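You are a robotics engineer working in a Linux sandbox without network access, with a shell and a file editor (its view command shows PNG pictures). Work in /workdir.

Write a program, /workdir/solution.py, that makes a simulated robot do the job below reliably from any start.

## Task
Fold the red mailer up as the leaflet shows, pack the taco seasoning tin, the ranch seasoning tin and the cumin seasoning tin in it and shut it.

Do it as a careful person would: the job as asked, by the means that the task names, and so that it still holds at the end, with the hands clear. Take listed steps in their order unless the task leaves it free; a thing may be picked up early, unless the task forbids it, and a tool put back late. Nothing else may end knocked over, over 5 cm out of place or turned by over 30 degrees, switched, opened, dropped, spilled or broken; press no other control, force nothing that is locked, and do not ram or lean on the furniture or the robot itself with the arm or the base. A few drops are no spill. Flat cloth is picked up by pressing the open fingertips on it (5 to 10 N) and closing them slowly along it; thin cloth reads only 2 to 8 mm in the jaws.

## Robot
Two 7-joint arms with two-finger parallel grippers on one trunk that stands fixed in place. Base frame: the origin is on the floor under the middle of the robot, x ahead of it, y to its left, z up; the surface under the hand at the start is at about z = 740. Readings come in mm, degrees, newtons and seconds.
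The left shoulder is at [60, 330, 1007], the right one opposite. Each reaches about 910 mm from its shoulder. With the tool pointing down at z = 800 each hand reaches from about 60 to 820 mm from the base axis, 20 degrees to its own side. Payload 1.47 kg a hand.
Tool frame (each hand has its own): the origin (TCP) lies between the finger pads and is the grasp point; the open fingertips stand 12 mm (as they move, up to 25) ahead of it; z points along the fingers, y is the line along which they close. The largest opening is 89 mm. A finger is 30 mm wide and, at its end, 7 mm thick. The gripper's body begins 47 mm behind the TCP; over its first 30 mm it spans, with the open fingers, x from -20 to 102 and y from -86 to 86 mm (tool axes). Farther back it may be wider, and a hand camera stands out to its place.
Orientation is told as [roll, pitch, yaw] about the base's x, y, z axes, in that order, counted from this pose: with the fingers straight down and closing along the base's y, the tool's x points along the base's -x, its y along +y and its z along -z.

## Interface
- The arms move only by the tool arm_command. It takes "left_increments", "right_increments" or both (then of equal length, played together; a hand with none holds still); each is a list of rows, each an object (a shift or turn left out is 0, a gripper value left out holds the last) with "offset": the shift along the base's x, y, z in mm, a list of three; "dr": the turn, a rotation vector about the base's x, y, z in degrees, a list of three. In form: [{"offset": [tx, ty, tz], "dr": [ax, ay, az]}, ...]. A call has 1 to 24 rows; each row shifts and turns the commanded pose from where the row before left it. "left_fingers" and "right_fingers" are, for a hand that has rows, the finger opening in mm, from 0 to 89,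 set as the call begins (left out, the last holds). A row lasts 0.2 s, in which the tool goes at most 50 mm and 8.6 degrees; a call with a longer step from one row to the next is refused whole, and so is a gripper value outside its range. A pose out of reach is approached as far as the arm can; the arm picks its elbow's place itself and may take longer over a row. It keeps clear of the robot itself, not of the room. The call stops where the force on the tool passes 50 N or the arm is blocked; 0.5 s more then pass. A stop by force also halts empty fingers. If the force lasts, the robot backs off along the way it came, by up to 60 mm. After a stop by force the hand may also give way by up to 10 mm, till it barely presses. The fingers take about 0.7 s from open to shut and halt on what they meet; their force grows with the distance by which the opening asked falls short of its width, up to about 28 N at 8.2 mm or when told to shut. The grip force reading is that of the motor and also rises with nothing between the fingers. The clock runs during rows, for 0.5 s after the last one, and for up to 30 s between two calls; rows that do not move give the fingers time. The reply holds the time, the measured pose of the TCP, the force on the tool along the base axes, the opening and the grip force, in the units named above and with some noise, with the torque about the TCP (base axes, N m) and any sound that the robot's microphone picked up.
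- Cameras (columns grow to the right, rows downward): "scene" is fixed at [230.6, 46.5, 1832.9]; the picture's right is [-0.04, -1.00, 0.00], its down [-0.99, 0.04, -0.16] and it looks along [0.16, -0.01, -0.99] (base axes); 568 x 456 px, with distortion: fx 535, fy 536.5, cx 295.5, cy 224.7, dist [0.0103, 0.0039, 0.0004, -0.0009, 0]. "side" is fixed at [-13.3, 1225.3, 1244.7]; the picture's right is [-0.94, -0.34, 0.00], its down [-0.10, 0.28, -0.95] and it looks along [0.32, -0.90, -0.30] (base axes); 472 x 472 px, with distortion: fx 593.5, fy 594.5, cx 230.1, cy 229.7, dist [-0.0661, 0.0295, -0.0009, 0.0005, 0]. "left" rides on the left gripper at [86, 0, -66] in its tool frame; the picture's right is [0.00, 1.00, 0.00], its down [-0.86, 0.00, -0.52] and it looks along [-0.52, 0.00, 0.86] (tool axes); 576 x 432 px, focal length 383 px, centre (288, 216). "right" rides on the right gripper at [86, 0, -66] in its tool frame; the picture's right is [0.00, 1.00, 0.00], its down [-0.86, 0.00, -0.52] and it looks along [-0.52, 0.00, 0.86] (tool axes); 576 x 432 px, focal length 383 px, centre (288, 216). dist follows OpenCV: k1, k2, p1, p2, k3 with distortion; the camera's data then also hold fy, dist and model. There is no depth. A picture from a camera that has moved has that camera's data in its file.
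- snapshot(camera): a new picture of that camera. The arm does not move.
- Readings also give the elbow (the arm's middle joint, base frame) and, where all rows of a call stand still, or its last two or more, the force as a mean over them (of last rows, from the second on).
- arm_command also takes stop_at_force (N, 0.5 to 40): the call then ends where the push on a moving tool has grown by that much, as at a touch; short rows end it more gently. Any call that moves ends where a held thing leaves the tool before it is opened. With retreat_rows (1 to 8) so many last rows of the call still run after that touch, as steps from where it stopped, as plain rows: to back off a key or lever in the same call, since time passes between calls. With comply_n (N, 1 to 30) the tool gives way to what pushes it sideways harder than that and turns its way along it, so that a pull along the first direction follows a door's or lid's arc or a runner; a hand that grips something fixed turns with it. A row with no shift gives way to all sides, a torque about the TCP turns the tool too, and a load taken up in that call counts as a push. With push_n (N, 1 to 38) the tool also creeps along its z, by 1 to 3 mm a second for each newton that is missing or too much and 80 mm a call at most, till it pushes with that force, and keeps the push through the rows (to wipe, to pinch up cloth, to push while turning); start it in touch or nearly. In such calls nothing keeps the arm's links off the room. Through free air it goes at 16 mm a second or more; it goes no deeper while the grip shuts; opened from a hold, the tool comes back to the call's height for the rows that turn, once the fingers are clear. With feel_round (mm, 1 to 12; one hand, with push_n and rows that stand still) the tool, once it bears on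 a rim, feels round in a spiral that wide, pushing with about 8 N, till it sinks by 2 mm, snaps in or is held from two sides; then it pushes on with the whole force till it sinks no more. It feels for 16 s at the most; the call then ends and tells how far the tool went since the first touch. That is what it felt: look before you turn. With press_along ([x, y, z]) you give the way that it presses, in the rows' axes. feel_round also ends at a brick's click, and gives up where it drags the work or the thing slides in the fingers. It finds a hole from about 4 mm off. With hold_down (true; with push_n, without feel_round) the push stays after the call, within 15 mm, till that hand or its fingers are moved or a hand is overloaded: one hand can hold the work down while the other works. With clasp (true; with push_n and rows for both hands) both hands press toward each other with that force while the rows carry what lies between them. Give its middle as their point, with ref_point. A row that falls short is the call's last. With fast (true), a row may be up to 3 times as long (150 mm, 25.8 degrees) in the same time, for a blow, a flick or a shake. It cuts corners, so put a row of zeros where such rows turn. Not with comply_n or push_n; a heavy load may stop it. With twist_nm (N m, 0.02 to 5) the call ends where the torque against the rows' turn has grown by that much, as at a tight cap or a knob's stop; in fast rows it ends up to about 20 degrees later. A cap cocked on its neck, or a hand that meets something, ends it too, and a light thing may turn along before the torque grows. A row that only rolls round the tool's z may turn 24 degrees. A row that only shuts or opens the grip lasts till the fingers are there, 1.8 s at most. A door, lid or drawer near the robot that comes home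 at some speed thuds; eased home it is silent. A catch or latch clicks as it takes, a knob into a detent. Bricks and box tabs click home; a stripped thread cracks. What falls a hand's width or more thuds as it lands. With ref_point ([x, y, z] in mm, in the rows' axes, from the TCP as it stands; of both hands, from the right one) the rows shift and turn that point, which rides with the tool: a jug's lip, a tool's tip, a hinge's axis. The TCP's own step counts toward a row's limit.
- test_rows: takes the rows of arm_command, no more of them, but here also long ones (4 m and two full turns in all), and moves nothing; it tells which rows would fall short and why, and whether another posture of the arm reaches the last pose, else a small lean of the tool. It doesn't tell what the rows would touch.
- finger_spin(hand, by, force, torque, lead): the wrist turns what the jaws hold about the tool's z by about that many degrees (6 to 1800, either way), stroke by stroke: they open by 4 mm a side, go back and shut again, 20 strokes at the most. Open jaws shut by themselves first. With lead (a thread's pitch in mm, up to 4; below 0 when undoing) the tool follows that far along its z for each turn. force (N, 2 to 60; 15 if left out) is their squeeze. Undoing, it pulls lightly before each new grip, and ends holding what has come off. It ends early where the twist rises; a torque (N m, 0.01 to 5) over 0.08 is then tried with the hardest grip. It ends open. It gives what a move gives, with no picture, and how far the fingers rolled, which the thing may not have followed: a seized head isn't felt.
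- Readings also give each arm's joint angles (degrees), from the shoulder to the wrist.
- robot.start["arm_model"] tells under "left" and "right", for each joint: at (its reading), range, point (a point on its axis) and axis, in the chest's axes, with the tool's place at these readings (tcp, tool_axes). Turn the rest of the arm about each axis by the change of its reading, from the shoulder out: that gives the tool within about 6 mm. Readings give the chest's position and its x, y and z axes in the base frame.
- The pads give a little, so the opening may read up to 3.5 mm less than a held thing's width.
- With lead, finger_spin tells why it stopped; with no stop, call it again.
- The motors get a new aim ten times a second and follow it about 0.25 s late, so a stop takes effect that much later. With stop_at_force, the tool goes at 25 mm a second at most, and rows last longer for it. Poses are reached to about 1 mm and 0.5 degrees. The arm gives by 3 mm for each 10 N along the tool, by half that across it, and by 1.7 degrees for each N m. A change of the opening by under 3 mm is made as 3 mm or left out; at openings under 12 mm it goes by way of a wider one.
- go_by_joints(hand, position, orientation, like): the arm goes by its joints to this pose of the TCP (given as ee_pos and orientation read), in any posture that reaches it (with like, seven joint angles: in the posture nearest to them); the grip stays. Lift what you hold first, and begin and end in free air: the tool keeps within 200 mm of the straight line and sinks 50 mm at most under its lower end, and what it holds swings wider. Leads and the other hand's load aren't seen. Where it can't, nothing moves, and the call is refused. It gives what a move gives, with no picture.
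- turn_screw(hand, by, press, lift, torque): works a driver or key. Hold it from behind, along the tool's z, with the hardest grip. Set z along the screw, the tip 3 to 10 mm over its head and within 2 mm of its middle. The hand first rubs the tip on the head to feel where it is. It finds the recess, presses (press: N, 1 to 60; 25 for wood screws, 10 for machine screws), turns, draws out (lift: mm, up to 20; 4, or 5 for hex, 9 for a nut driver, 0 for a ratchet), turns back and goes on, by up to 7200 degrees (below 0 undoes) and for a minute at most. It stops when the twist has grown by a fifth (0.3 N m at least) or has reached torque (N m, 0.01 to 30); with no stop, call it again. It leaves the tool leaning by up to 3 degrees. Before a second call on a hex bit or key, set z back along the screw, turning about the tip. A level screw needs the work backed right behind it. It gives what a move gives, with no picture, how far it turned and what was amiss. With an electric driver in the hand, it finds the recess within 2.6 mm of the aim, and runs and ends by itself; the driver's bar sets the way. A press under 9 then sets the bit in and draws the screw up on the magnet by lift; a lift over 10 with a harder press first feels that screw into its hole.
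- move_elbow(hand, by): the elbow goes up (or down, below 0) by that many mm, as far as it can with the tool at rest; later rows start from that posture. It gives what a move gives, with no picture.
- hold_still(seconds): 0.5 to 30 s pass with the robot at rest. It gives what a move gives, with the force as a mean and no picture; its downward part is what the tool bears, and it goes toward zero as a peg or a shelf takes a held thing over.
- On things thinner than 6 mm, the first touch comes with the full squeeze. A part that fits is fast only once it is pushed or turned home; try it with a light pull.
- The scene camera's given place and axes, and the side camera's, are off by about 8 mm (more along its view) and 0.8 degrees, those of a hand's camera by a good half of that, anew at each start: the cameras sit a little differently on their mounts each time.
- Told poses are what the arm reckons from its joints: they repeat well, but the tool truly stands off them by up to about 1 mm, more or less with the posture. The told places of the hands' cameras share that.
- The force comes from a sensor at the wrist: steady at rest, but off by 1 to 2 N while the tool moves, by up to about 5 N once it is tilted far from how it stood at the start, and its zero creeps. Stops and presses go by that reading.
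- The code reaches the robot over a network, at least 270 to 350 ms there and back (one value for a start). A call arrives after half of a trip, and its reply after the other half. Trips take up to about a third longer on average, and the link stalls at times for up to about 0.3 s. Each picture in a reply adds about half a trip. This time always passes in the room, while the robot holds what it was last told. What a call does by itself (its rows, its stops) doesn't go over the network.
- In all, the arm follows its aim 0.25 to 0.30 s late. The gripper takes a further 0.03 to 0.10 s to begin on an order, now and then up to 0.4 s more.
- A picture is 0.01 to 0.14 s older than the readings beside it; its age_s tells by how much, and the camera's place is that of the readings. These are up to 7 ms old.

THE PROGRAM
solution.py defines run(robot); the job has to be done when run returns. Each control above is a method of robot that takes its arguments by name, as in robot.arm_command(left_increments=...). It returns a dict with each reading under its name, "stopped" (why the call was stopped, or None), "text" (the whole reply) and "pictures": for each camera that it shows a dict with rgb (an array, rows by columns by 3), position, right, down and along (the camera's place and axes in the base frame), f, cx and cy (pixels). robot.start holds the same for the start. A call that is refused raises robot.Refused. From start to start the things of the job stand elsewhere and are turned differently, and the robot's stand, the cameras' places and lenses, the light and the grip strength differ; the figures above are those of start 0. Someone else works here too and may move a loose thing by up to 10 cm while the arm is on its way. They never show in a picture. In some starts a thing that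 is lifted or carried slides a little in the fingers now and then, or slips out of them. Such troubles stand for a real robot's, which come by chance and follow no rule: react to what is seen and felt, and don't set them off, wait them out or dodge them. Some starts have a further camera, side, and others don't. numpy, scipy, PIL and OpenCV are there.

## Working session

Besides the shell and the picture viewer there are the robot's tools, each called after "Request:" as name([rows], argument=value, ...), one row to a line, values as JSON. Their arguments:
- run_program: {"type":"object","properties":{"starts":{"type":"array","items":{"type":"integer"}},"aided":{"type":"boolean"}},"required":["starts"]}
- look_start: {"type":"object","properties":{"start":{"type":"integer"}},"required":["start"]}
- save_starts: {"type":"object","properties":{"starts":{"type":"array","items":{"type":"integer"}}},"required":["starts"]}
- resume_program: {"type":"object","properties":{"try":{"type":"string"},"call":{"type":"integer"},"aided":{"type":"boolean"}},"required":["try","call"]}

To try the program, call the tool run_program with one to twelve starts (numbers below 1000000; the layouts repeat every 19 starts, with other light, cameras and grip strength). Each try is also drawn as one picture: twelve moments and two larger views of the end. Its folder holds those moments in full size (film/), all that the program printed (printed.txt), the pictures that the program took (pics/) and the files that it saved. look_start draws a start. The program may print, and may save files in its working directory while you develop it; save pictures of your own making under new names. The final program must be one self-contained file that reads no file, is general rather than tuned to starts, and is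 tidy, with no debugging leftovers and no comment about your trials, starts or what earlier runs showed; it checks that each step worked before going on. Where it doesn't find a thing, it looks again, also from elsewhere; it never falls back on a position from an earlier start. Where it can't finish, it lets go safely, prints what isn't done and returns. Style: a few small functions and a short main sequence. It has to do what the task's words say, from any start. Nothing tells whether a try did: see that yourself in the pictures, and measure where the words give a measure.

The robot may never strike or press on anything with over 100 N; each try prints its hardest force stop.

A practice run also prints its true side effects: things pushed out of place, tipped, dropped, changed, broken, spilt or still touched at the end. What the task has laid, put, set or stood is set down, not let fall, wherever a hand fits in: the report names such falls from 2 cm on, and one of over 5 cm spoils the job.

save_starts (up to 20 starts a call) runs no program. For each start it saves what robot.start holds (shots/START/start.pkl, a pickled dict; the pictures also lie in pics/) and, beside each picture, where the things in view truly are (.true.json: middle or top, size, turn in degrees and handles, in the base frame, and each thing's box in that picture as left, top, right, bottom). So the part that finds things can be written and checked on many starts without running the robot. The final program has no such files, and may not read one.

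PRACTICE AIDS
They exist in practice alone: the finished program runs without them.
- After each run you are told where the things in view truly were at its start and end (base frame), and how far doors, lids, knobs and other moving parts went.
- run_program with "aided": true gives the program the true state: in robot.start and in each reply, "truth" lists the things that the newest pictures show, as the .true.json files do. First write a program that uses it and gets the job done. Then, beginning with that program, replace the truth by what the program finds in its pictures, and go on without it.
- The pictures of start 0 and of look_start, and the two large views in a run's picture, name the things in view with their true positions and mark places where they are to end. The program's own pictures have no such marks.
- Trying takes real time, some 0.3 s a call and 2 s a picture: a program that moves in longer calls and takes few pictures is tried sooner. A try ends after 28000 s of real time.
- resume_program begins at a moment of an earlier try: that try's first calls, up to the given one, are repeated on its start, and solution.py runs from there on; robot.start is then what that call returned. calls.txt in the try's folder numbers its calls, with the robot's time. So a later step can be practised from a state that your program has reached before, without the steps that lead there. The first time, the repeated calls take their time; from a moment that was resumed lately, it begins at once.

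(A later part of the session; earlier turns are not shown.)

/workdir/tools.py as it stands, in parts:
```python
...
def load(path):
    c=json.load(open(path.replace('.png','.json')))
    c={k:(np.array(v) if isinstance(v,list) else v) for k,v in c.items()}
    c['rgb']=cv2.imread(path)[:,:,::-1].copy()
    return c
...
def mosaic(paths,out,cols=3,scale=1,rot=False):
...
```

Request:
run_program(starts=[11,0,2], aided=true)

```text
start 11: the program crashed; ended at 133 s after 43 calls; force stops 0; side effects: kit box left inner is still touched; picture: runs/026_start11/film.png
truly, at the start (base frame, mm): red mailer middle [448.0, 17.0, 741.0], turned -97.0 degrees; taco seasoning tin middle [744.0, 251.0, 757.0], turned -36.0 degrees; red mailer inside top [452.0, 16.0, 743.0], turned -97.0 degrees; ranch seasoning tin middle [614.0, 229.0, 757.0], turned -119.0 degrees; cumin seasoning tin middle [521.0, -308.0, 757.0], turned 75.0 degrees; red mailer right wall top middle [427.0, -152.0, 741.0], turned to 0.0 degrees (shut 90.0, open 0.0); red mailer right inner wall middle [423.0, -186.0, 741.0], turned to 0.0 degrees (shut 90.0, open 0.0); red mailer right outer wall middle [431.0, -117.0, 741.0], turned to 0.0 degrees (shut 90.0, open 0.0); red mailer right back ear middle [523.0, -121.0, 741.0], turned to 0.0 degrees (shut 90.0, open 0.0); red mailer right front ear middle [341.0, -99.0, 741.0], turned to -0.0 degrees (shut 90.0, open 0.0); red mailer right lid wing middle [618.0, -120.0, 741.0], turned to 0.0 degrees (shut 90.0, open 0.0); red mailer back wall middle [540.0, 6.0, 741.0], turned to -0.0 degrees (shut 90.0, open 0.0); red mailer front wall middle [355.0, 28.0, 741.0], turned to 0.0 degrees (shut 90.0, open 0.0); red mailer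 lid middle [631.0, -5.0, 741.0], turned to -0.0 degrees (shut 90.0, open 0.0); red mailer left outer wall middle [464.0, 151.0, 741.0], turned to 0.0 degrees (shut 90.0, open 0.0); red mailer left back ear middle [554.0, 132.0, 741.0], turned to 0.0 degrees (shut 90.0, open 0.0)
truly, at the end (base frame, mm): red mailer middle [438.0, 1.0, 742.0], turned -92.0 degrees; taco seasoning tin middle [744.0, 251.0, 757.0], turned -36.0 degrees; red mailer inside top [442.0, 1.0, 743.0], turned -92.0 degrees; ranch seasoning tin middle [614.0, 229.0, 757.0], turned -119.0 degrees; cumin seasoning tin middle [521.0, -308.0, 757.0], turned 75.0 degrees; red mailer left inner wall middle [444.0, 205.0, 741.0], turned to 0.4 degrees (shut 90.0, open 0.0); red mailer left wall top middle [443.0, 171.0, 741.0], turned to -0.4 degrees (shut 90.0, open 0.0); red mailer left outer wall middle [442.0, 136.0, 742.0], turned to -0.0 degrees (shut 90.0, open 0.0); red mailer left front ear middle [373.0, 130.0, 771.0], turned to 0.0 degrees (shut 90.0, open 0.0); red mailer left back ear middle [521.0, 126.0, 766.0], turned to -0.9 degrees (shut 90.0, open 0.0); red mailer right inner wall middle [432.0, -203.0, 742.0], turned to 0.0 degrees (shut 90.0, open 0.0); red mailer right back ear middle [514.0, -129.0, 766.0], turned to -0.9 degrees (shut 90.0, open 0.0); red mailer right wall top middle [433.0, -169.0, 742.0], turned to 0.1 degrees (shut 90.0, open 0.0); red mailer right lid wing middle [568.0, -118.0, 842.0], turned to 0.1 degrees (shut 90.0, open 0.0); red mailer right outer wall middle [434.0, -134.0, 742.0], turned to 0.0 degrees (shut 90.0, open 0.0); red mailer left lid wing middle [575.0, 113.0, 842.0], turned to 0.1 degrees (shut 90.0, open 0.0)
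truly, parts that move: red mailer right wall top turns from 90 (shut) to 0 (open) degrees: 0 at the start, 0 to 0.2 on the way, 0.1 at the end; red mailer right inner wall turns from 90 (shut) to 0 (open) degrees: 0 at the start, 0 to 0 on the way, 0 at the end; red mailer right outer wall turns from 90 (shut) to 0 (open) degrees: 0 at the start, 0 to 2.4 on the way, 0 at the end; red mailer right back ear turns from 90 (shut) to 0 (open) degrees: 0 at the start, -0.9 to 0.1 on the way, -0.9 at the end; red mailer right front ear turns from 90 (shut) to 0 (open) degrees: -0 at the start, -0 to -0 on the way, 0 at the end; red mailer right lid wing turns from 90 (shut) to 0 (open) degrees: 0 at the start, 0 to 0.1 on the way, 0.1 at the end; red mailer back wall turns from 90 (shut) to 0 (open) degrees: -0 at the start, -0 to 134.9 on the way, 134.9 at the end; red mailer front wall turns from 90 (shut) to 0 (open) degrees: 0 at the start, 0 to 129.1 on the way, 76.3 at the end
-136.1,29.3)F(0.4,-8.7,0.1) L(0.4,99.1,3.2)F(-0.4,2.3,21.6) B=8 F=3 box[0 1 9]/0/t8
17 45s lift45 R(26.2,-79.5,117.9)F(-0.4,-5.1,2.3) L(0.3,100.1,3.3)F(0.6,4.3,20.5) B=32 F=36 Lo=2 Ro=2 box[ 0 11 33]/0/t32
18 49s lift76 R(27.0,12.4,160.1)F(0.6,-1.0,-0.5) L(0.3,100.0,3.3)F(0.5,4.0,20.6) B=72 F=21 Lo=2 Ro=2 box[-1 44 59]/0/t72
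19 52s peeled True R(26.7,-142.5,103.6)F(0.1,0.5,0.1) L(0.3,98.8,3.0)F(-0.4,1.7,22.0) B=28 F=14 Lo=2 Ro=2 box[ 0  8 29]/0/t28
24 64s press L(11.0,28.7,2.4)F(-1.1,-1.0,23.4) B=27 F=32 rq[-46, -21, 106, 152, -52, 12, -64]
24 64s down R(26.6,-120.4,15.9)F(0.6,-1.6,-0.2) L(11.0,28.7,2.4)F(-1.1,-1.0,23.4) B=27 F=32 rq[-46, -21, 106, 152, -52, 12, -64]
25 67s front112 R(65.8,-57.9,45.2)F(-1.7,-3.2,0.8) L(11.1,29.0,2.4)F(-0.8,-0.4,23.0) B=27 F=107 rq[-47, -14, 91, 153, -62, 11, -72]
26 69s front122 R(72.4,-49.5,43.6)F(-1.5,-3.2,0.8) L(11.1,29.0,2.4)F(-0.7,-0.3,23.2) B=27 F=116 box[1 1 0]/1/t0 rq[-50, -15, 93, 153, -62, 9, -72]
27 70s front131 R(73.6,-42.4,41.1)F(-0.2,-2.7,0.8) L(11.1,29.1,2.4)F(-0.8,-0.3,23.0) B=27 F=124 box[1 1 0]/1/t0 rq[-55, -16, 97, 152, -62, 7, -73]
28 71s front138 R(73.4,-37.7,37.9)F(-0.5,-1.1,2.3) L(11.1,29.1,2.4)F(-0.7,-0.2,22.9) B=27 F=129 box[1 1 0]/1/t0 rq[-58, -18, 99, 152, -61, 6, -73]
32 101s front set R(258.8,199.8,110.4)F(0.3,0.1,-0.2) B=27 F=76 box[1 2 0]/1/t0
35 109s press L(-212.5,0.5,2.3)F(-0.5,-4.0,23.9) B=27 F=76 box[1 1 1]/1/t0
36 112s behind R(72.5,303.6,66.2)F(0.1,0.0,0.1) F=76
37 115s back60 R(71.9,191.9,197.7)F(0.7,0.8,0.1) L(-213.5,3.2,2.2)F(-0.4,-4.0,23.9) F=76 Lid=6 T=2
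38 117s back95 R(71.4,50.4,227.6)F(-0.2,1.0,-0.2) L(-213.5,3.2,2.2)F(-0.5,-3.8,23.9) B=89 Lid=10 T=3
39 119s back124 R(71.9,-57.5,201.4)F(0.5,0.6,0.2) L(-213.5,3.2,2.2)F(-0.5,-3.8,23.7) F=76 Lid=8 T=2 box[0 0 1]/-1/t0
40 122s back wall R(70.1,39.1,53.4)F(0.2,2.0,1.3) L(-213.5,3.1,2.1)F(-0.3,-3.8,23.9) B=118 Lid=1 box[0 0 1]/-1/t0
41 124s back max R(69.1,24.6,43.0)F(1.1,2.5,2.0) L(-213.4,3.2,2.1)F(-0.2,-3.6,23.8) B=135 Lid=1 box[0 0 1]/-1/t0
43 133s back set R(239.6,96.3,24.4)F(0.3,0.2,-0.3) box[0 0 1]/-1/t0
Traceback (most recent call last):
  File "solution.py", line 427, in run
    if ang(bot, 'back wall') < 55:
       ^^^^^^^^^^^^^^^^^^^^^^^^^^
TypeError: '<' not supported between instances of 'NoneType' and 'int'

start 0: the program crashed; ended at 65 s after 24 calls; force stops 1, the hardest at 50 N; side effects: kit box is still touched; kit box front is still touched; picture: runs/026_start0/film.png
truly, at the start (base frame, mm): red mailer middle [348.0, 26.0, 741.0], turned -111.0 degrees; taco seasoning tin middle [397.0, 313.0, 757.0], turned -162.0 degrees; red mailer inside top [352.0, 25.0, 743.0], turned -111.0 degrees; ranch seasoning tin middle [399.0, 408.0, 757.0], turned 171.0 degrees; cumin seasoning tin middle [370.0, -227.0, 757.0], turned -20.0 degrees; red mailer back wall middle [435.0, -7.0, 741.0], turned to -0.0 degrees (shut 90.0, open 0.0); red mailer lid middle [521.0, -39.0, 741.0], turned to -0.0 degrees (shut 90.0, open 0.0); red mailer right lid wing middle [480.0, -148.0, 741.0], turned to 0.0 degrees (shut 90.0, open 0.0); red mailer right back ear middle [388.0, -125.0, 741.0], turned to 0.0 degrees (shut 90.0, open 0.0); red mailer tuck flap middle [603.0, -71.0, 741.0], turned to -0.0 degrees (shut 90.0, open 0.0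); red mailer right outer wall middle [300.0, -100.0, 741.0], turned to 0.0 degrees (shut 90.0, open 0.0); red mailer left lid wing middle [563.0, 68.0, 741.0], turned to 0.0 degrees (shut 90.0, open 0.0); red mailer left back ear middle [479.0, 113.0, 741.0], turned to 0.0 degrees (shut 90.0, open 0.0); red mailer right wall top middle [288.0, -132.0, 741.0], turned to 0.0 degrees (shut 90.0, open 0.0); red mailer right inner wall middle [275.0, -164.0, 741.0], turned to 0.0 degrees (shut 90.0, open 0.0); red mailer left outer wall middle [396.0, 153.0, 741.0], turned to 0.0 degrees (shut 90.0, open 0.0)
truly, at the end (base frame, mm): red mailer middle [357.0, -1.0, 745.0], turned -92.0 degrees; taco seasoning tin middle [397.0, 313.0, 757.0], turned -162.0 degrees; red mailer inside top [361.0, -1.0, 747.0], turned -92.0 degrees; ranch seasoning tin middle [399.0, 408.0, 757.0], turned 171.0 degrees; cumin seasoning tin middle [427.0, -237.0, 757.0], turned -17.0 degrees; red mailer front wall middle [277.0, 2.0, 774.0], turned to 49.9 degrees (shut 90.0, open 0.0); red mailer back wall middle [447.0, -4.0, 753.0], turned to 25.7 degrees (shut 90.0, open 0.0); red mailer right front ear middle [273.0, -125.0, 774.0], turned to 0.0 degrees (shut 90.0, open 0.0); red mailer right outer wall middle [352.0, -136.0, 746.0], turned to 0.4 degrees (shut 90.0, open 0.0); red mailer right back ear middle [442.0, -131.0, 753.0], turned to 0.0 degrees (shut 90.0, open 0.0); red mailer left outer wall middle [361.0, 134.0, 746.0], turned to 0.4 degrees (shut 90.0, open 0.0); red mailer lid middle [532.0, -6.0, 787.0], turned to -0.5 degrees (shut 90.0, open 0.0); red mailer left back ear middle [450.0, 124.0, 753.0], turned to 0.0 degrees (shut 90.0, open 0.0); red mailer left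 front ear middle [282.0, 129.0, 774.0], turned to 0.0 degrees (shut 90.0, open 0.0); red mailer right wall top middle [351.0, -170.0, 746.0], turned to -0.1 degrees (shut 90.0, open 0.0); red mailer left wall top middle [362.0, 169.0, 746.0], turned to 0.1 degrees (shut 90.0, open 0.0)
truly, parts that move: red mailer back wall turns from 90 (shut) to 0 (open) degrees: -0 at the start, -0 to 70 on the way, 25.7 at the end; red mailer lid turns from 90 (shut) to 0 (open) degrees: -0 at the start, -0.5 to 0.3 on the way, -0.5 at the end; red mailer right lid wing turns from 90 (shut) to 0 (open) degrees: 0 at the start, 0 to 0.1 on the way, 0.1 at the end; red mailer right back ear turns from 90 (shut) to 0 (open) degrees: 0 at the start, 0 to 0 on the way, 0 at the end; red mailer tuck flap turns from 90 (shut) to 0 (open) degrees: -0 at the start, -0 to -0 on the way, -0 at the end; red mailer right outer wall turns from 90 (shut) to 0 (open) degrees: 0 at the start, 0 to 2.4 on the way, 0.4 at the end; red mailer left lid wing turns from 90 (shut) to 0 (open) degrees: 0 at the start, 0 to 0.1 on the way, 0.1 at the end; red mailer left back ear turns from 90 (shut) to 0 (open) degrees: 0 at the start, 0 to 0.1 on the way, 0 at the end
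4 14s press L(-127.5,1.8,2.8)F(0.4,-1.4,7.9) R(127.7,49.1,3.1)F(1.1,-1.9,6.9)
[350.   2. 740.] -93.0
11 33s press L(0.2,98.4,3.0)F(0.2,-1.1,23.4)
14 38s push R(26.2,-139.0,0.3)F(1.1,-5.8,1.3) L(0.2,98.4,3.1)F(1.1,2.3,21.9)
15 39s push R(26.3,-138.8,0.3)F(-0.6,-9.9,1.7) L(0.2,98.4,3.1)F(1.1,2.5,21.9)
16 42s lift10 R(27.0,-136.0,29.4)F(2.1,-10.3,0.1) L(0.1,98.9,3.1)F(1.0,3.2,21.6) B=8 F=3 box[1 1 9]/0/t8
17 45s lift45 R(26.3,-79.4,117.9)F(1.9,-6.5,3.3) L(-0.1,100.2,3.1)F(0.4,5.5,20.7) B=32 F=36 Lo=2 Ro=2 box[ 0 11 33]/0/t32
18 49s lift76 R(25.6,11.8,160.1)F(0.1,-2.4,0.8) L(-0.2,100.1,3.0)F(0.2,4.8,21.2) B=70 F=25 Lo=2 Ro=2 box[ 0 43 58]/0/t70
19 52s peeled True R(25.4,-142.9,103.8)F(-0.2,-0.3,-0.1) L(0.0,98.7,3.3)F(-0.3,3.3,22.0) B=27 F=16 Lo=2 Ro=2 box[ 1  7 28]/0/t27
23 63s press L(11.0,29.6,2.6)F(-2.9,-2.8,22.2) B=26 F=32
23 63s down R(26.2,-120.4,15.4)F(0.4,-2.5,-0.2) L(11.0,29.6,2.6)F(-2.9,-2.8,22.2) B=26 F=32
   TEXT stopped in row 5 (left hand): the force on the tool passed its limit at 50 N (the readings are from after the stop); the commanded pose is now the measured one
Traceback (most recent call last):
  File "solution.py", line 424, in run
    if not crease_back(bot) or not fold_front(bot, 138, 15 * (x == 448)):
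                                   ~~~~~~~~~~^^^^^^^^^^^^^^^^^^^^^^^^^^^
  File "solution.py", line 362, in fold_front
    hand.go(*map(front, steps(a0, a1, 9)), mm=15, rest=1)
    ~~~~~~~^^^^^^^^^^^^^^^^^^^^^^^^^^^^^^^^^^^^^^^^^^^^^^
  File "solution.py", line 140, in go
    self.bot.move({self: poses}, **options)
    ~~~~~~~~~~~~~^^^^^^^^^^^^^^^^^^^^^^^^^^
  File "solution.py", line 173, in move
    raise Stopped(why)
<run_path>.Stopped: stopped in row 5 (left hand): the force on the tool passed its limit at 50 N (the readings are from after the stop); the commanded pose is now the measured one

start 2: the program crashed; ended at 140 s after 52 calls; force stops 0; side effects: kit box left inner is still touched; picture: runs/026_start2/film.png
truly, at the start (base frame, mm): red mailer middle [512.0, -2.0, 741.0], turned -111.0 degrees; taco seasoning tin middle [701.0, 188.0, 757.0], turned -115.0 degrees; red mailer inside top [516.0, -4.0, 743.0], turned -111.0 degrees; ranch seasoning tin middle [651.0, 357.0, 757.0], turned 38.0 degrees; cumin seasoning tin middle [817.0, -230.0, 757.0], turned -176.0 degrees; red mailer right front ear middle [380.0, -87.0, 741.0], turned to -0.0 degrees (shut 90.0, open 0.0); red mailer right outer wall middle [462.0, -128.0, 741.0], turned to 0.0 degrees (shut 90.0, open 0.0); red mailer right wall top middle [450.0, -160.0, 741.0], turned to 0.0 degrees (shut 90.0, open 0.0); red mailer right inner wall middle [437.0, -192.0, 741.0], turned to 0.0 degrees (shut 90.0, open 0.0); red mailer left front ear middle [473.0, 150.0, 741.0], turned to -0.0 degrees (shut 90.0, open 0.0); red mailer front wall middle [426.0, 32.0, 741.0], turned to 0.0 degrees (shut 90.0, open 0.0); red mailer right back ear middle [551.0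, -154.0, 741.0], turned to 0.0 degrees (shut 90.0, open 0.0); red mailer left wall top middle [574.0, 156.0, 741.0], turned to 0.0 degrees (shut 90.0, open 0.0); red mailer left outer wall middle [561.0, 123.0, 741.0], turned to 0.0 degrees (shut 90.0, open 0.0); red mailer left inner wall middle [587.0, 188.0, 741.0], turned to 0.0 degrees (shut 90.0, open 0.0); red mailer back wall middle [599.0, -36.0, 741.0], turned to -0.0 degrees (shut 90.0, open 0.0)
truly, at the end (base frame, mm): red mailer middle [452.0, 1.0, 742.0], turned -93.0 degrees; taco seasoning tin middle [701.0, 188.0, 757.0], turned -115.0 degrees; red mailer inside top [456.0, 1.0, 743.0], turned -93.0 degrees; ranch seasoning tin middle [651.0, 357.0, 757.0], turned 38.0 degrees; cumin seasoning tin middle [817.0, -230.0, 757.0], turned -176.0 degrees; red mailer left inner wall middle [463.0, 205.0, 741.0], turned to 0.3 degrees (shut 90.0, open 0.0); red mailer left wall top middle [461.0, 170.0, 741.0], turned to -0.3 degrees (shut 90.0, open 0.0); red mailer left outer wall middle [459.0, 136.0, 742.0], turned to -0.0 degrees (shut 90.0, open 0.0); red mailer left front ear middle [386.0, 132.0, 770.0], turned to 0.0 degrees (shut 90.0, open 0.0); red mailer right inner wall middle [441.0, -203.0, 742.0], turned to -0.0 degrees (shut 90.0, open 0.0); red mailer left back ear middle [538.0, 124.0, 766.0], turned to -0.9 degrees (shut 90.0, open 0.0); red mailer right back ear middle [524.0, -131.0, 766.0], turned to -0.9 degrees (shut 90.0, open 0.0); red mailer right wall top middle [443.0, -169.0, 742.0], turned to 0.2 degrees (shut 90.0, open 0.0); red mailer right lid wing middle [580.0, -122.0, 842.0], turned to 0.1 degrees (shut 90.0, open 0.0); red mailer right outer wall middle [444.0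, -134.0, 742.0], turned to 0.1 degrees (shut 90.0, open 0.0); red mailer left lid wing middle [592.0, 109.0, 842.0], turned to 0.1 degrees (shut 90.0, open 0.0)
truly, parts that move: red mailer right front ear turns from 90 (shut) to 0 (open) degrees: -0 at the start, -0 to -0 on the way, 0 at the end; red mailer right outer wall turns from 90 (shut) to 0 (open) degrees: 0 at the start, 0 to 1.9 on the way, 0.1 at the end; red mailer right wall top turns from 90 (shut) to 0 (open) degrees: 0 at the start, 0 to 0.3 on the way, 0.2 at the end; red mailer right inner wall turns from 90 (shut) to 0 (open) degrees: 0 at the start, 0 to 0 on the way, -0 at the end; red mailer left front ear turns from 90 (shut) to 0 (open) degrees: -0 at the start, -0 to -0 on the way, 0 at the end; red mailer front wall turns from 90 (shut) to 0 (open) degrees: 0 at the start, 0 to 128.1 on the way, 68 at the end; red mailer right back ear turns from 90 (shut) to 0 (open) degrees: 0 at the start, -0.9 to 0 on the way, -0.9 at the end; red mailer left wall top turns from 90 (shut) to 0 (open) degrees: 0 at the start, -0.4 to 0.2 on the way, -0.3 at the end
-0.1,20.9)
23 56s push R(25.8,-138.2,-2.5)F(1.1,-8.1,2.8) L(0.5,98.5,3.3)F(-0.5,0.1,20.7)
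24 58s push R(26.0,-137.8,-2.5)F(0.5,-8.9,0.6) L(0.5,98.7,3.3)F(-0.3,0.4,20.5)
25 61s lift10 R(26.4,-135.0,27.4)F(0.6,-8.9,0.0) L(0.3,99.2,3.3)F(0.4,1.9,19.4) B=8 F=3 box[0 2 9]/0/t8
26 64s lift45 R(25.3,-77.2,115.0)F(0.5,-2.1,-0.1) L(0.2,99.8,3.5)F(0.4,2.7,19.8) B=43 F=7 Lo=2 Ro=2 box[ 0 18 43]/0/t43
27 67s lift76 R(25.1,13.4,157.4)F(0.3,-0.5,-1.5) L(0.2,99.7,3.4)F(0.5,2.8,19.5) B=76 F=5 Lo=2 Ro=2 box[ 0 49 60]/0/t76
28 70s peeled False R(25.0,-141.3,101.8)F(-0.0,0.4,-0.5) L(0.2,98.3,3.5)F(-0.1,0.7,20.4) B=30 F=1 Lo=2 Ro=2 box[ 1  9 32]/0/t31
34 84s press L(11.0,28.9,2.7)F(-0.2,-0.6,23.7) B=29 F=30 box[1 2 1]/0/t0
34 84s down R(26.4,-120.4,14.8)F(0.6,-2.0,-0.2) L(11.0,28.9,2.7)F(-0.2,-0.6,23.7) B=29 F=30 box[1 2 1]/0/t0
35 87s front112 R(67.1,-57.8,44.7)F(-1.7,-2.7,0.3) L(11.0,29.0,2.7)F(-0.1,-0.3,23.6) B=29 F=106 box[1 2 0]/0/t0
36 89s front122 R(73.1,-49.8,43.7)F(-1.6,-2.8,0.8) L(11.1,29.1,2.7)F(0.0,-0.1,23.5) B=29 F=115 box[1 2 0]/0/t0
37 90s front131 R(74.0,-42.7,40.8)F(-0.7,-2.9,0.2) L(11.1,29.1,2.7)F(0.0,0.0,23.5) B=29 F=123 box[1 2 0]/0/t0
38 91s front138 R(74.1,-38.3,38.0)F(-0.8,-1.4,1.9) L(11.1,29.1,2.7)F(0.0,0.0,23.6) B=29 F=128 box[1 2 0]/0/t0 rq[-79, -10, 118, 148, -74, 13, -64]
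41 106s front set R(258.8,199.6,110.4)F(-0.7,0.5,0.4) B=29 F=68 box[1 2 0]/0/t0
44 114s press L(-212.6,0.0,2.6)F(-2.0,-3.6,24.3) B=29 F=68 box[1 2 1]/0/t0
45 117s behind R(71.9,302.7,66.5)F(-0.8,0.5,0.3) F=68
46 120s back60 R(71.7,191.9,197.8)F(-0.4,1.0,0.2) L(-213.6,-2.1,2.7)F(-0.0,-3.6,23.1) F=68 Lid=5 box[0 0 2]/0/t1
47 122s back95 R(72.5,50.7,227.2)F(-0.6,1.1,0.1) L(-213.6,-2.1,2.5)F(1.0,-3.0,22.2) B=90 Lid=8 T=2
48 124s back124 R(71.6,-56.6,201.1)F(-0.9,0.8,0.5) L(-213.6,-2.1,2.6)F(0.1,-3.2,23.0) F=68 Lid=8 T=2
49 128s back wall R(69.6,39.3,52.7)F(-0.9,1.5,2.0) L(-213.6,-2.2,2.6)F(0.3,-3.3,23.0) B=118 Lid=1
50 130s back max R(69.9,25.0,42.1)F(-0.7,2.3,2.7) L(-213.5,-2.1,2.6)F(0.1,-3.4,23.0) B=135 Lid=1
52 140s back set R(239.7,97.4,24.6)F(-0.5,0.5,0.1)
Traceback (most recent call last):
  File "solution.py", line 427, in run
    if ang(bot, 'back wall') < 55:
       ^^^^^^^^^^^^^^^^^^^^^^^^^^
TypeError: '<' not supported between instances of 'NoneType' and 'int'
```

View /workdir/runs/026_start11/film.png

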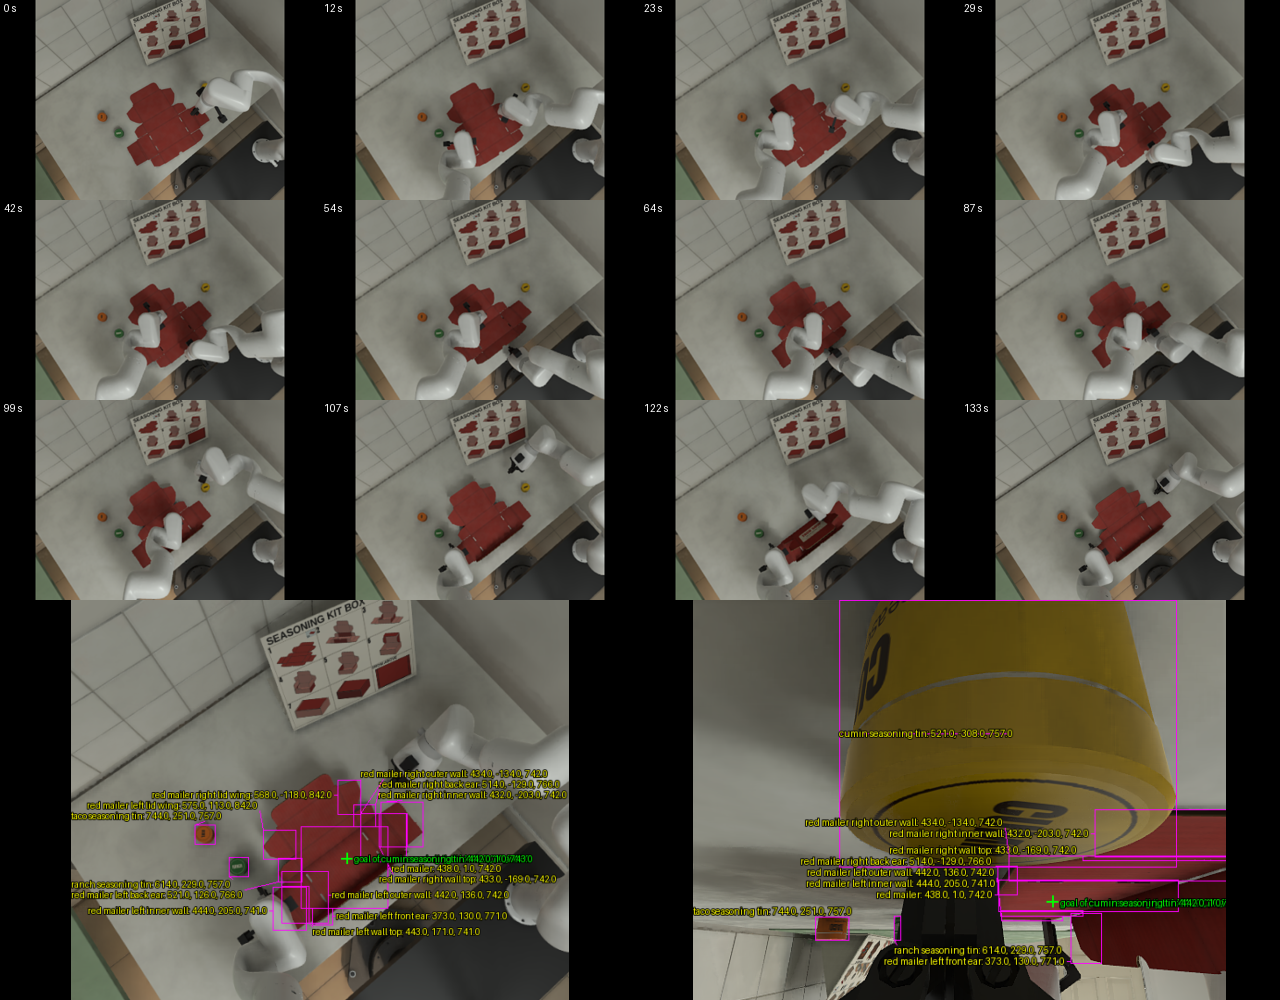

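```bash
cd /workdir; cat runs/026_start0/calls.txt | tail -8; head -30 runs/026_start11/printed.txt; cat m.sh; ls runs/026_start11/ runs/026_start11/film
```

```text
17 45.4 s arm_command
18 48.6 s arm_command
19 51.6 s arm_command
20 53.8 s arm_command
21 55.6 s arm_command
22 59.0 s arm_command
23 62.6 s arm_command
24 64.4 s arm_command
4 14s press L(-129.8,16.9,2.7)F(0.1,-0.7,4.8) R(129.7,33.4,3.0)F(1.1,0.1,5.3)
[437.   2. 740.] -92.0
11 33s press L(0.3,98.3,3.1)F(-2.3,-3.3,24.3)
14 38s push R(26.8,-139.5,0.1)F(-0.5,-6.6,3.7) L(0.4,98.4,3.2)F(-1.2,1.3,22.1)
15 39s push R(27.2,-139.2,0.2)F(-1.0,-9.5,2.4) L(0.4,98.7,3.2)F(-0.8,1.6,22.0)
16 42s lift10 R(27.8,-136.1,29.3)F(0.4,-8.7,0.1) L(0.4,99.1,3.2)F(-0.4,2.3,21.6) B=8 F=3 box[0 1 9]/0/t8
17 45s lift45 R(26.2,-79.5,117.9)F(-0.4,-5.1,2.3) L(0.3,100.1,3.3)F(0.6,4.3,20.5) B=32 F=36 Lo=2 Ro=2 box[ 0 11 33]/0/t32
18 49s lift76 R(27.0,12.4,160.1)F(0.6,-1.0,-0.5) L(0.3,100.0,3.3)F(0.5,4.0,20.6) B=72 F=21 Lo=2 Ro=2 box[-1 44 59]/0/t72
19 52s peeled True R(26.7,-142.5,103.6)F(0.1,0.5,0.1) L(0.3,98.8,3.0)F(-0.4,1.7,22.0) B=28 F=14 Lo=2 Ro=2 box[ 0  8 29]/0/t28
24 64s press L(11.0,28.7,2.4)F(-1.1,-1.0,23.4) B=27 F=32 rq[-46, -21, 106, 152, -52, 12, -64]
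24 64s down R(26.6,-120.4,15.9)F(0.6,-1.6,-0.2) L(11.0,28.7,2.4)F(-1.1,-1.0,23.4) B=27 F=32 rq[-46, -21, 106, 152, -52, 12, -64]
25 67s front112 R(65.8,-57.9,45.2)F(-1.7,-3.2,0.8) L(11.1,29.0,2.4)F(-0.8,-0.4,23.0) B=27 F=107 rq[-47, -14, 91, 153, -62, 11, -72]
26 69s front122 R(72.4,-49.5,43.6)F(-1.5,-3.2,0.8) L(11.1,29.0,2.4)F(-0.7,-0.3,23.2) B=27 F=116 box[1 1 0]/1/t0 rq[-50, -15, 93, 153, -62, 9, -72]
27 70s front131 R(73.6,-42.4,41.1)F(-0.2,-2.7,0.8) L(11.1,29.1,2.4)F(-0.8,-0.3,23.0) B=27 F=124 box[1 1 0]/1/t0 rq[-55, -16, 97, 152, -62, 7, -73]
28 71s front138 R(73.4,-37.7,37.9)F(-0.5,-1.1,2.3) L(11.1,29.1,2.4)F(-0.7,-0.2,22.9) B=27 F=129 box[1 1 0]/1/t0 rq[-58, -18, 99, 152, -61, 6, -73]
32 101s front set R(258.8,199.8,110.4)F(0.3,0.1,-0.2) B=27 F=76 box[1 2 0]/1/t0
35 109s press L(-212.5,0.5,2.3)F(-0.5,-4.0,23.9) B=27 F=76 box[1 1 1]/1/t0
36 112s behind R(72.5,303.6,66.2)F(0.1,0.0,0.1) F=76
37 115s back60 R(71.9,191.9,197.7)F(0.7,0.8,0.1) L(-213.5,3.2,2.2)F(-0.4,-4.0,23.9) F=76 Lid=6 T=2
38 117s back95 R(71.4,50.4,227.6)F(-0.2,1.0,-0.2) L(-213.5,3.2,2.2)F(-0.5,-3.8,23.9) B=89 Lid=10 T=3
39 119s back124 R(71.9,-57.5,201.4)F(0.5,0.6,0.2) L(-213.5,3.2,2.2)F(-0.5,-3.8,23.7) F=76 Lid=8 T=2 box[0 0 1]/-1/t0
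40 122s back wall R(70.1,39.1,53.4)F(0.2,2.0,1.3) L(-213.5,3.1,2.1)F(-0.3,-3.8,23.9) B=118 Lid=1 box[0 0 1]/-1/t0
41 124s back max R(69.1,24.6,43.0)F(1.1,2.5,2.0) L(-213.4,3.2,2.1)F(-0.2,-3.6,23.8) B=135 Lid=1 box[0 0 1]/-1/t0
43 133s back set R(239.6,96.3,24.4)F(0.3,0.2,-0.3) box[0 0 1]/-1/t0
Traceback (most recent call last):
  File "solution.py", line 427, in run
#!/bin/bash
# m.sh [cols] [scale] [pattern] [run]: mosaic of the program's own pictures in the last run
d=${4:-$(ls -d runs/* | tail -1)}
python3 -c "
from tools import *
import glob,re
p=[x for x in sorted(glob.glob('$d/pics/*.png')) if '/000_' not in x and re.search('${3:-.}',x.split('/')[-1])]
print([x.split('/')[-1][:-4] for x in p]); mosaic(p,'v/a.png',${1:-3},${2:-0.8})"
runs/026_start11/:
calls.txt
film
film.png
pics
printed.txt
solution.py

runs/026_start11/film:
00_0s.png
01_12s.png
02_23s.png
03_29s.png
04_42s.png
05_54s.png
06_64s.png
07_87s.png
08_99s.png
09_107s.png
10_122s.png
11_133s.png
```

```bash
cd /workdir; ls runs/026_start0/film runs/026_start0/pics | head -40; python3 -c "
from tools import *
import glob
p=sorted(glob.glob('runs/026_start0/film/*.png'))[-2:]
mosaic(p,'v/a.png',2,1.2)"; cat tools.py; cat fake.py; cat f.sh
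```

```text
runs/026_start0/film:
00_0s.png
01_6s.png
02_12s.png
03_18s.png
04_24s.png
05_29s.png
06_42s.png
07_49s.png
08_54s.png
09_59s.png
10_64s.png
11_65s.png

runs/026_start0/pics:
000_left.json
000_left.png
000_right.json
000_right.png
000_scene.json
000_scene.png
000_side.json
000_side.png
import json,cv2,numpy as np
def load(path):
    c=json.load(open(path.replace('.png','.json')))
    c={k:(np.array(v) if isinstance(v,list) else v) for k,v in c.items()}
    c['rgb']=cv2.imread(path)[:,:,::-1].copy()
    return c
def project(c,P):
    d=np.asarray(P,float)-c['position']
    z=d@c['along']; x=d@c['right']/z; y=d@c['down']/z
    if 'dist' in c:
        k1,k2,p1,p2,k3=c['dist']; r2=x*x+y*y; g=1+r2*(k1+r2*(k2+r2*k3))
        x,y=x*g+2*p1*x*y+p2*(r2+2*x*x), y*g+p1*(r2+2*y*y)+2*p2*x*y
    return np.stack([c['cx']+c['f']*x,c['cy']+c.get('fy',c['f'])*y],-1)
def ortho(c,org,yaw,ur,vr,z,s):
    u,v=np.meshgrid(np.arange(ur[0],ur[1],1/s),np.arange(vr[1],vr[0],-1/s))
    a=np.radians(yaw)
    P=np.stack([org[0]+u*np.cos(a)-v*np.sin(a),org[1]+u*np.sin(a)+v*np.cos(a),u*0+z],-1)
    q=project(c,P).astype(np.float32)
    return cv2.remap(c['rgb'],q[...,0],q[...,1],cv2.INTER_CUBIC)
def mosaic(paths,out,cols=3,scale=1,rot=False):
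    ims=[cv2.imread(p) for p in paths]
    if rot: ims=[i[::-1,::-1] for i in ims]
    h=max(i.shape[0] for i in ims); w=max(i.shape[1] for i in ims)
    ims=[np.pad(i,((0,h-i.shape[0]),(0,w-i.shape[1]),(0,0))) for i in ims]
    for i,p in zip(ims,paths): cv2.putText(i,p.split('/')[-1][:-4],(4,16),0,.55,(0,255,255),1)
    while len(ims)%cols: ims.append(np.zeros_like(ims[0]))
    m=np.vstack([np.hstack(ims[k:k+cols]) for k in range(0,len(ims),cols)])
    cv2.imwrite(out,cv2.resize(m,None,fx=scale,fy=scale,interpolation=cv2.INTER_AREA if scale<1 else cv2.INTER_CUBIC))
"""kinematic dry run: checks row limits, reach and joint limits"""
import pickle,sys,json,numpy as np
from scipy.spatial.transform import Rotation as Rot
import lib
class Refused(Exception): pass
class Fake:
    Refused=Refused
    def __init__(s,n,box=None):
        s.start=pickle.load(open(f'shots/{n}/start.pkl','rb')); s.st=dict(s.start); s.t=0; s.n=0
        s.st['truth']=json.load(open(f'shots/{n}/pics/000_scene.true.json'))['things']
        for t in s.st['truth']:
            if 'now' in t: t['now']=0.
        s.st['truth']+=[{'name':'red mailer back wall',"now":60},{'name':'red mailer front wall',"now":60}]
        if box: s.st['truth'][0].update(centre=[*box[:2],741],yaw=box[2])
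        s.start=dict(s.st); s.q={h:np.array(s.st[h+'_joint angles']) for h in('left','right')}; s.mind=1e9
    def arm_command(s,**k):
        s.n+=1; txt=[]; n=max(len(k.get(h+'_increments',[])) for h in s.q); assert 1<=n<=24
        dmin=1e9
        for i in range(n):
            for h in s.q:
                if h+'_increments' not in k: continue
                r=k[h+'_increments'][i]
                assert np.linalg.norm(r['offset'])<=50 and np.linalg.norm(r['dr'])<=8.6,(s.n,r)
                p=np.array(s.st[h+'_ee_pos'])+r['offset']; R=Rot.from_rotvec(r['dr'],degrees=True).as_matrix()@lib.ori2R(s.st[h+'_orientation'])
                s.st[h+'_ee_pos']=p; s.st[h+'_orientation']=lib.R2ori(R)
                s.q[h],e=lib.ik(h,p,R,s.q[h],12)
                q=s.q[h]
                if (abs(q[6])>168 or abs(q[5])<12 or q[3]>177) and not txt: txt.append(f'{h} near limit row {i} {p.round()} {q.round()}')
                if e>3 and not txt: txt.append(f'{h} short {e:.0f} row {i} {p.round()} {s.q[h].round()}')
            P={h:lib.fk(h,s.q[h])[2] for h in s.q}
            seg=lambda P:np.vstack([np.linspace(P[3],P[4],8),np.linspace(P[4],P[6],4)])
            dmin=min(dmin,np.linalg.norm(seg(P['left'])[:,None]-seg(P['right'])[None],axis=2).min())
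        if dmin<128: txt.append(f'arms {dmin:.0f} '+' '.join(str(P[h][[3,4,6]].round().astype(int).tolist()) for h in P))
        for h in s.q:
            if h+'_fingers' in k: s.st[h+'_width']=k[h+'_fingers']
            s.st[h+'_joint angles']=list(s.q[h])
        s.t+=n*.2+.9; s.st.update(t=s.t,text='\n'.join(txt),stopped=None); return dict(s.st)
    def snapshot(s,camera): s.t+=.5; return dict(s.st,pictures={camera:s.start['pictures'].get(camera)})
    def hold_still(s,seconds): s.t+=seconds; return dict(s.st)
if __name__=='__main__':
    import solution
    solution.log=lambda b,tag,*h: print(tag,'%.0f'%b.last['t'],end='; ')
    solution.press=lambda b,hs,n,gap=5,*a,**k: [h.shift(-solution.Z*gap) for h in hs]
    solution.run(Fake(int(sys.argv[1]),eval(sys.argv[2]) if len(sys.argv)>2 else None))
for a in "0 (350,0,-90)" "2 (443,0,-90)"; do python3 fake.py $a | sed 's/   TEXT/\nTEXT/g' | grep -v "^$" | cut -c1-${1:-170}; echo; done
```

View /workdir/runs/026_start0/film.png

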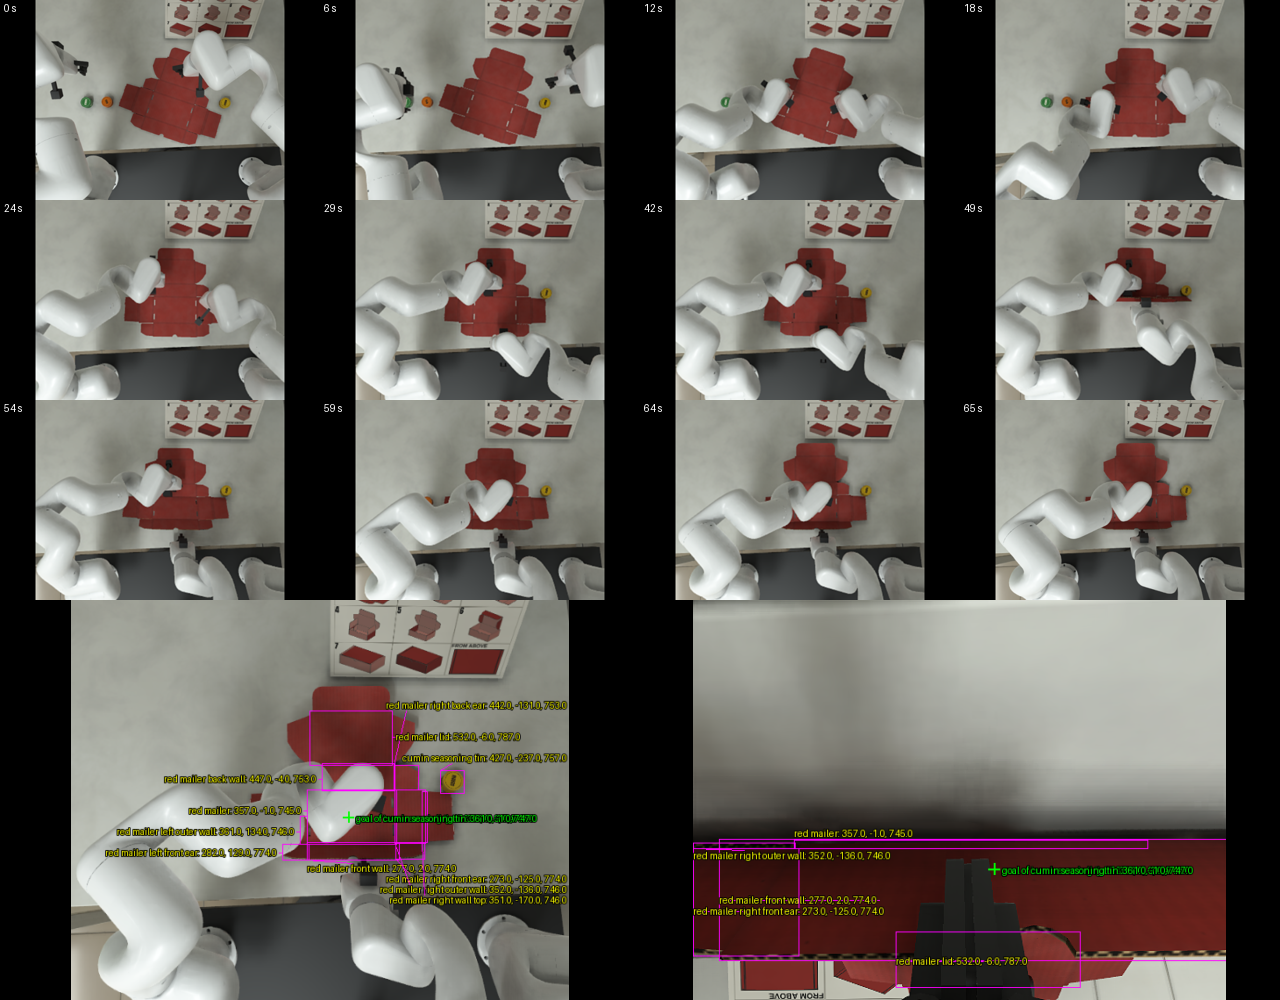

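```bash
cd /workdir
python3 - <<'E'
import json
xe=[185,230,330,275,305,283,335,232,232,250,290,268,222,220,282,225,225,205,185]
for n in range(19):
    T=json.load(open(f'shots/{n}/pics/000_scene.true.json'))['things']
    import glob
    d={}
    for f in glob.glob(f'shots/{n}/pics/000_*.true.json'):
        for t in json.load(open(f))['things']: d[t['name']]=t
    m=d['red mailer']; gx=xe[n]+(113 if xe[n]>=290 else 165)
    print(n,'box',m['centre'][:2],m['yaw'],'gx',gx,[ (k[:2],int(-t['centre'][1]),int(t['centre'][0]-gx)) for k,t in d.items() if 'tin' in k])
print(d['red mailer lid'])
E
```

```text
0 box [348.0, 26.0] -111.0 gx 350 [('ta', -313, 47), ('ra', -408, 49), ('cu', 227, 20)]
1 box [394.0, 101.0] -98.0 gx 395 [('ta', -354, 178), ('ra', -273, 338), ('cu', 131, 167)]
2 box [512.0, -2.0] -111.0 gx 443 [('ta', -188, 258), ('ra', -357, 208), ('cu', 230, 374)]
3 box [440.0, -52.0] -125.0 gx 440 [('ta', -203, 140), ('ra', -166, 286), ('cu', 378, 69)]
4 box [481.0, -57.0] -66.0 gx 418 [('ta', -215, 197), ('ra', -406, 167), ('cu', 182, 277)]
5 box [408.0, 124.0] -108.0 gx 448 [('ta', -380, 124), ('ra', -246, 236), ('cu', 171, -2)]
6 box [526.0, 24.0] -160.0 gx 448 [('ta', -234, 242), ('ra', -229, 12), ('cu', 235, 303)]
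7 box [537.0, 122.0] 143.0 gx 397 [('ta', -380, 327), ('ra', -408, -53), ('cu', 196, 132)]
8 box [438.0, -17.0] -73.0 gx 397 [('ta', -432, 111), ('ra', -239, 65), ('cu', 175, 226)]
9 box [451.0, -59.0] -70.0 gx 415 [('ta', -201, 71), ('ra', -218, 199), ('cu', 244, 223)]
10 box [393.0, -57.0] -108.0 gx 403 [('ta', -96, 197), ('ra', -195, 228), ('cu', 385, 89)]
11 box [448.0, 17.0] -97.0 gx 433 [('ta', -251, 311), ('ra', -229, 181), ('cu', 308, 88)]
12 box [446.0, -113.0] 19.0 gx 387 [('ta', -209, 207), ('ra', -353, 186), ('cu', 260, 204)]
13 box [345.0, -13.0] -109.0 gx 385 [('ta', -61, 290), ('ra', -261, 141), ('cu', 297, 182)]
14 box [385.0, 10.0] -88.0 gx 447 [('ta', -197, 262), ('ra', -234, 135), ('cu', 228, 188)]
15 box [414.0, -156.0] -79.0 gx 390 [('ta', -248, 99), ('ra', -123, 212), ('cu', 413, 182)]
16 box [359.0, -114.0] -72.0 gx 390 [('ta', -151, 157), ('ra', -150, 268), ('cu', 400, 272)]
17 box [462.0, 13.0] 151.0 gx 370 [('ta', -207, 123), ('ra', -316, 99), ('cu', 276, 215)]
18 box [329.0, -117.0] -73.0 gx 350 [('ta', -299, 63), ('ra', -157, 72), ('cu', 384, 114)]
{'name': 'red mailer lid', 'centre': [505.0, -64.0, 741.0], 'moves': 'turns', 'axis': [0.29, -0.96, 0.0], 'pivot': [448.0, -81.0, 741.0], 'now': -0.0, 'shut_open': [90.0, 0.0], 'box': [0, 0, 60, 59]}
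```

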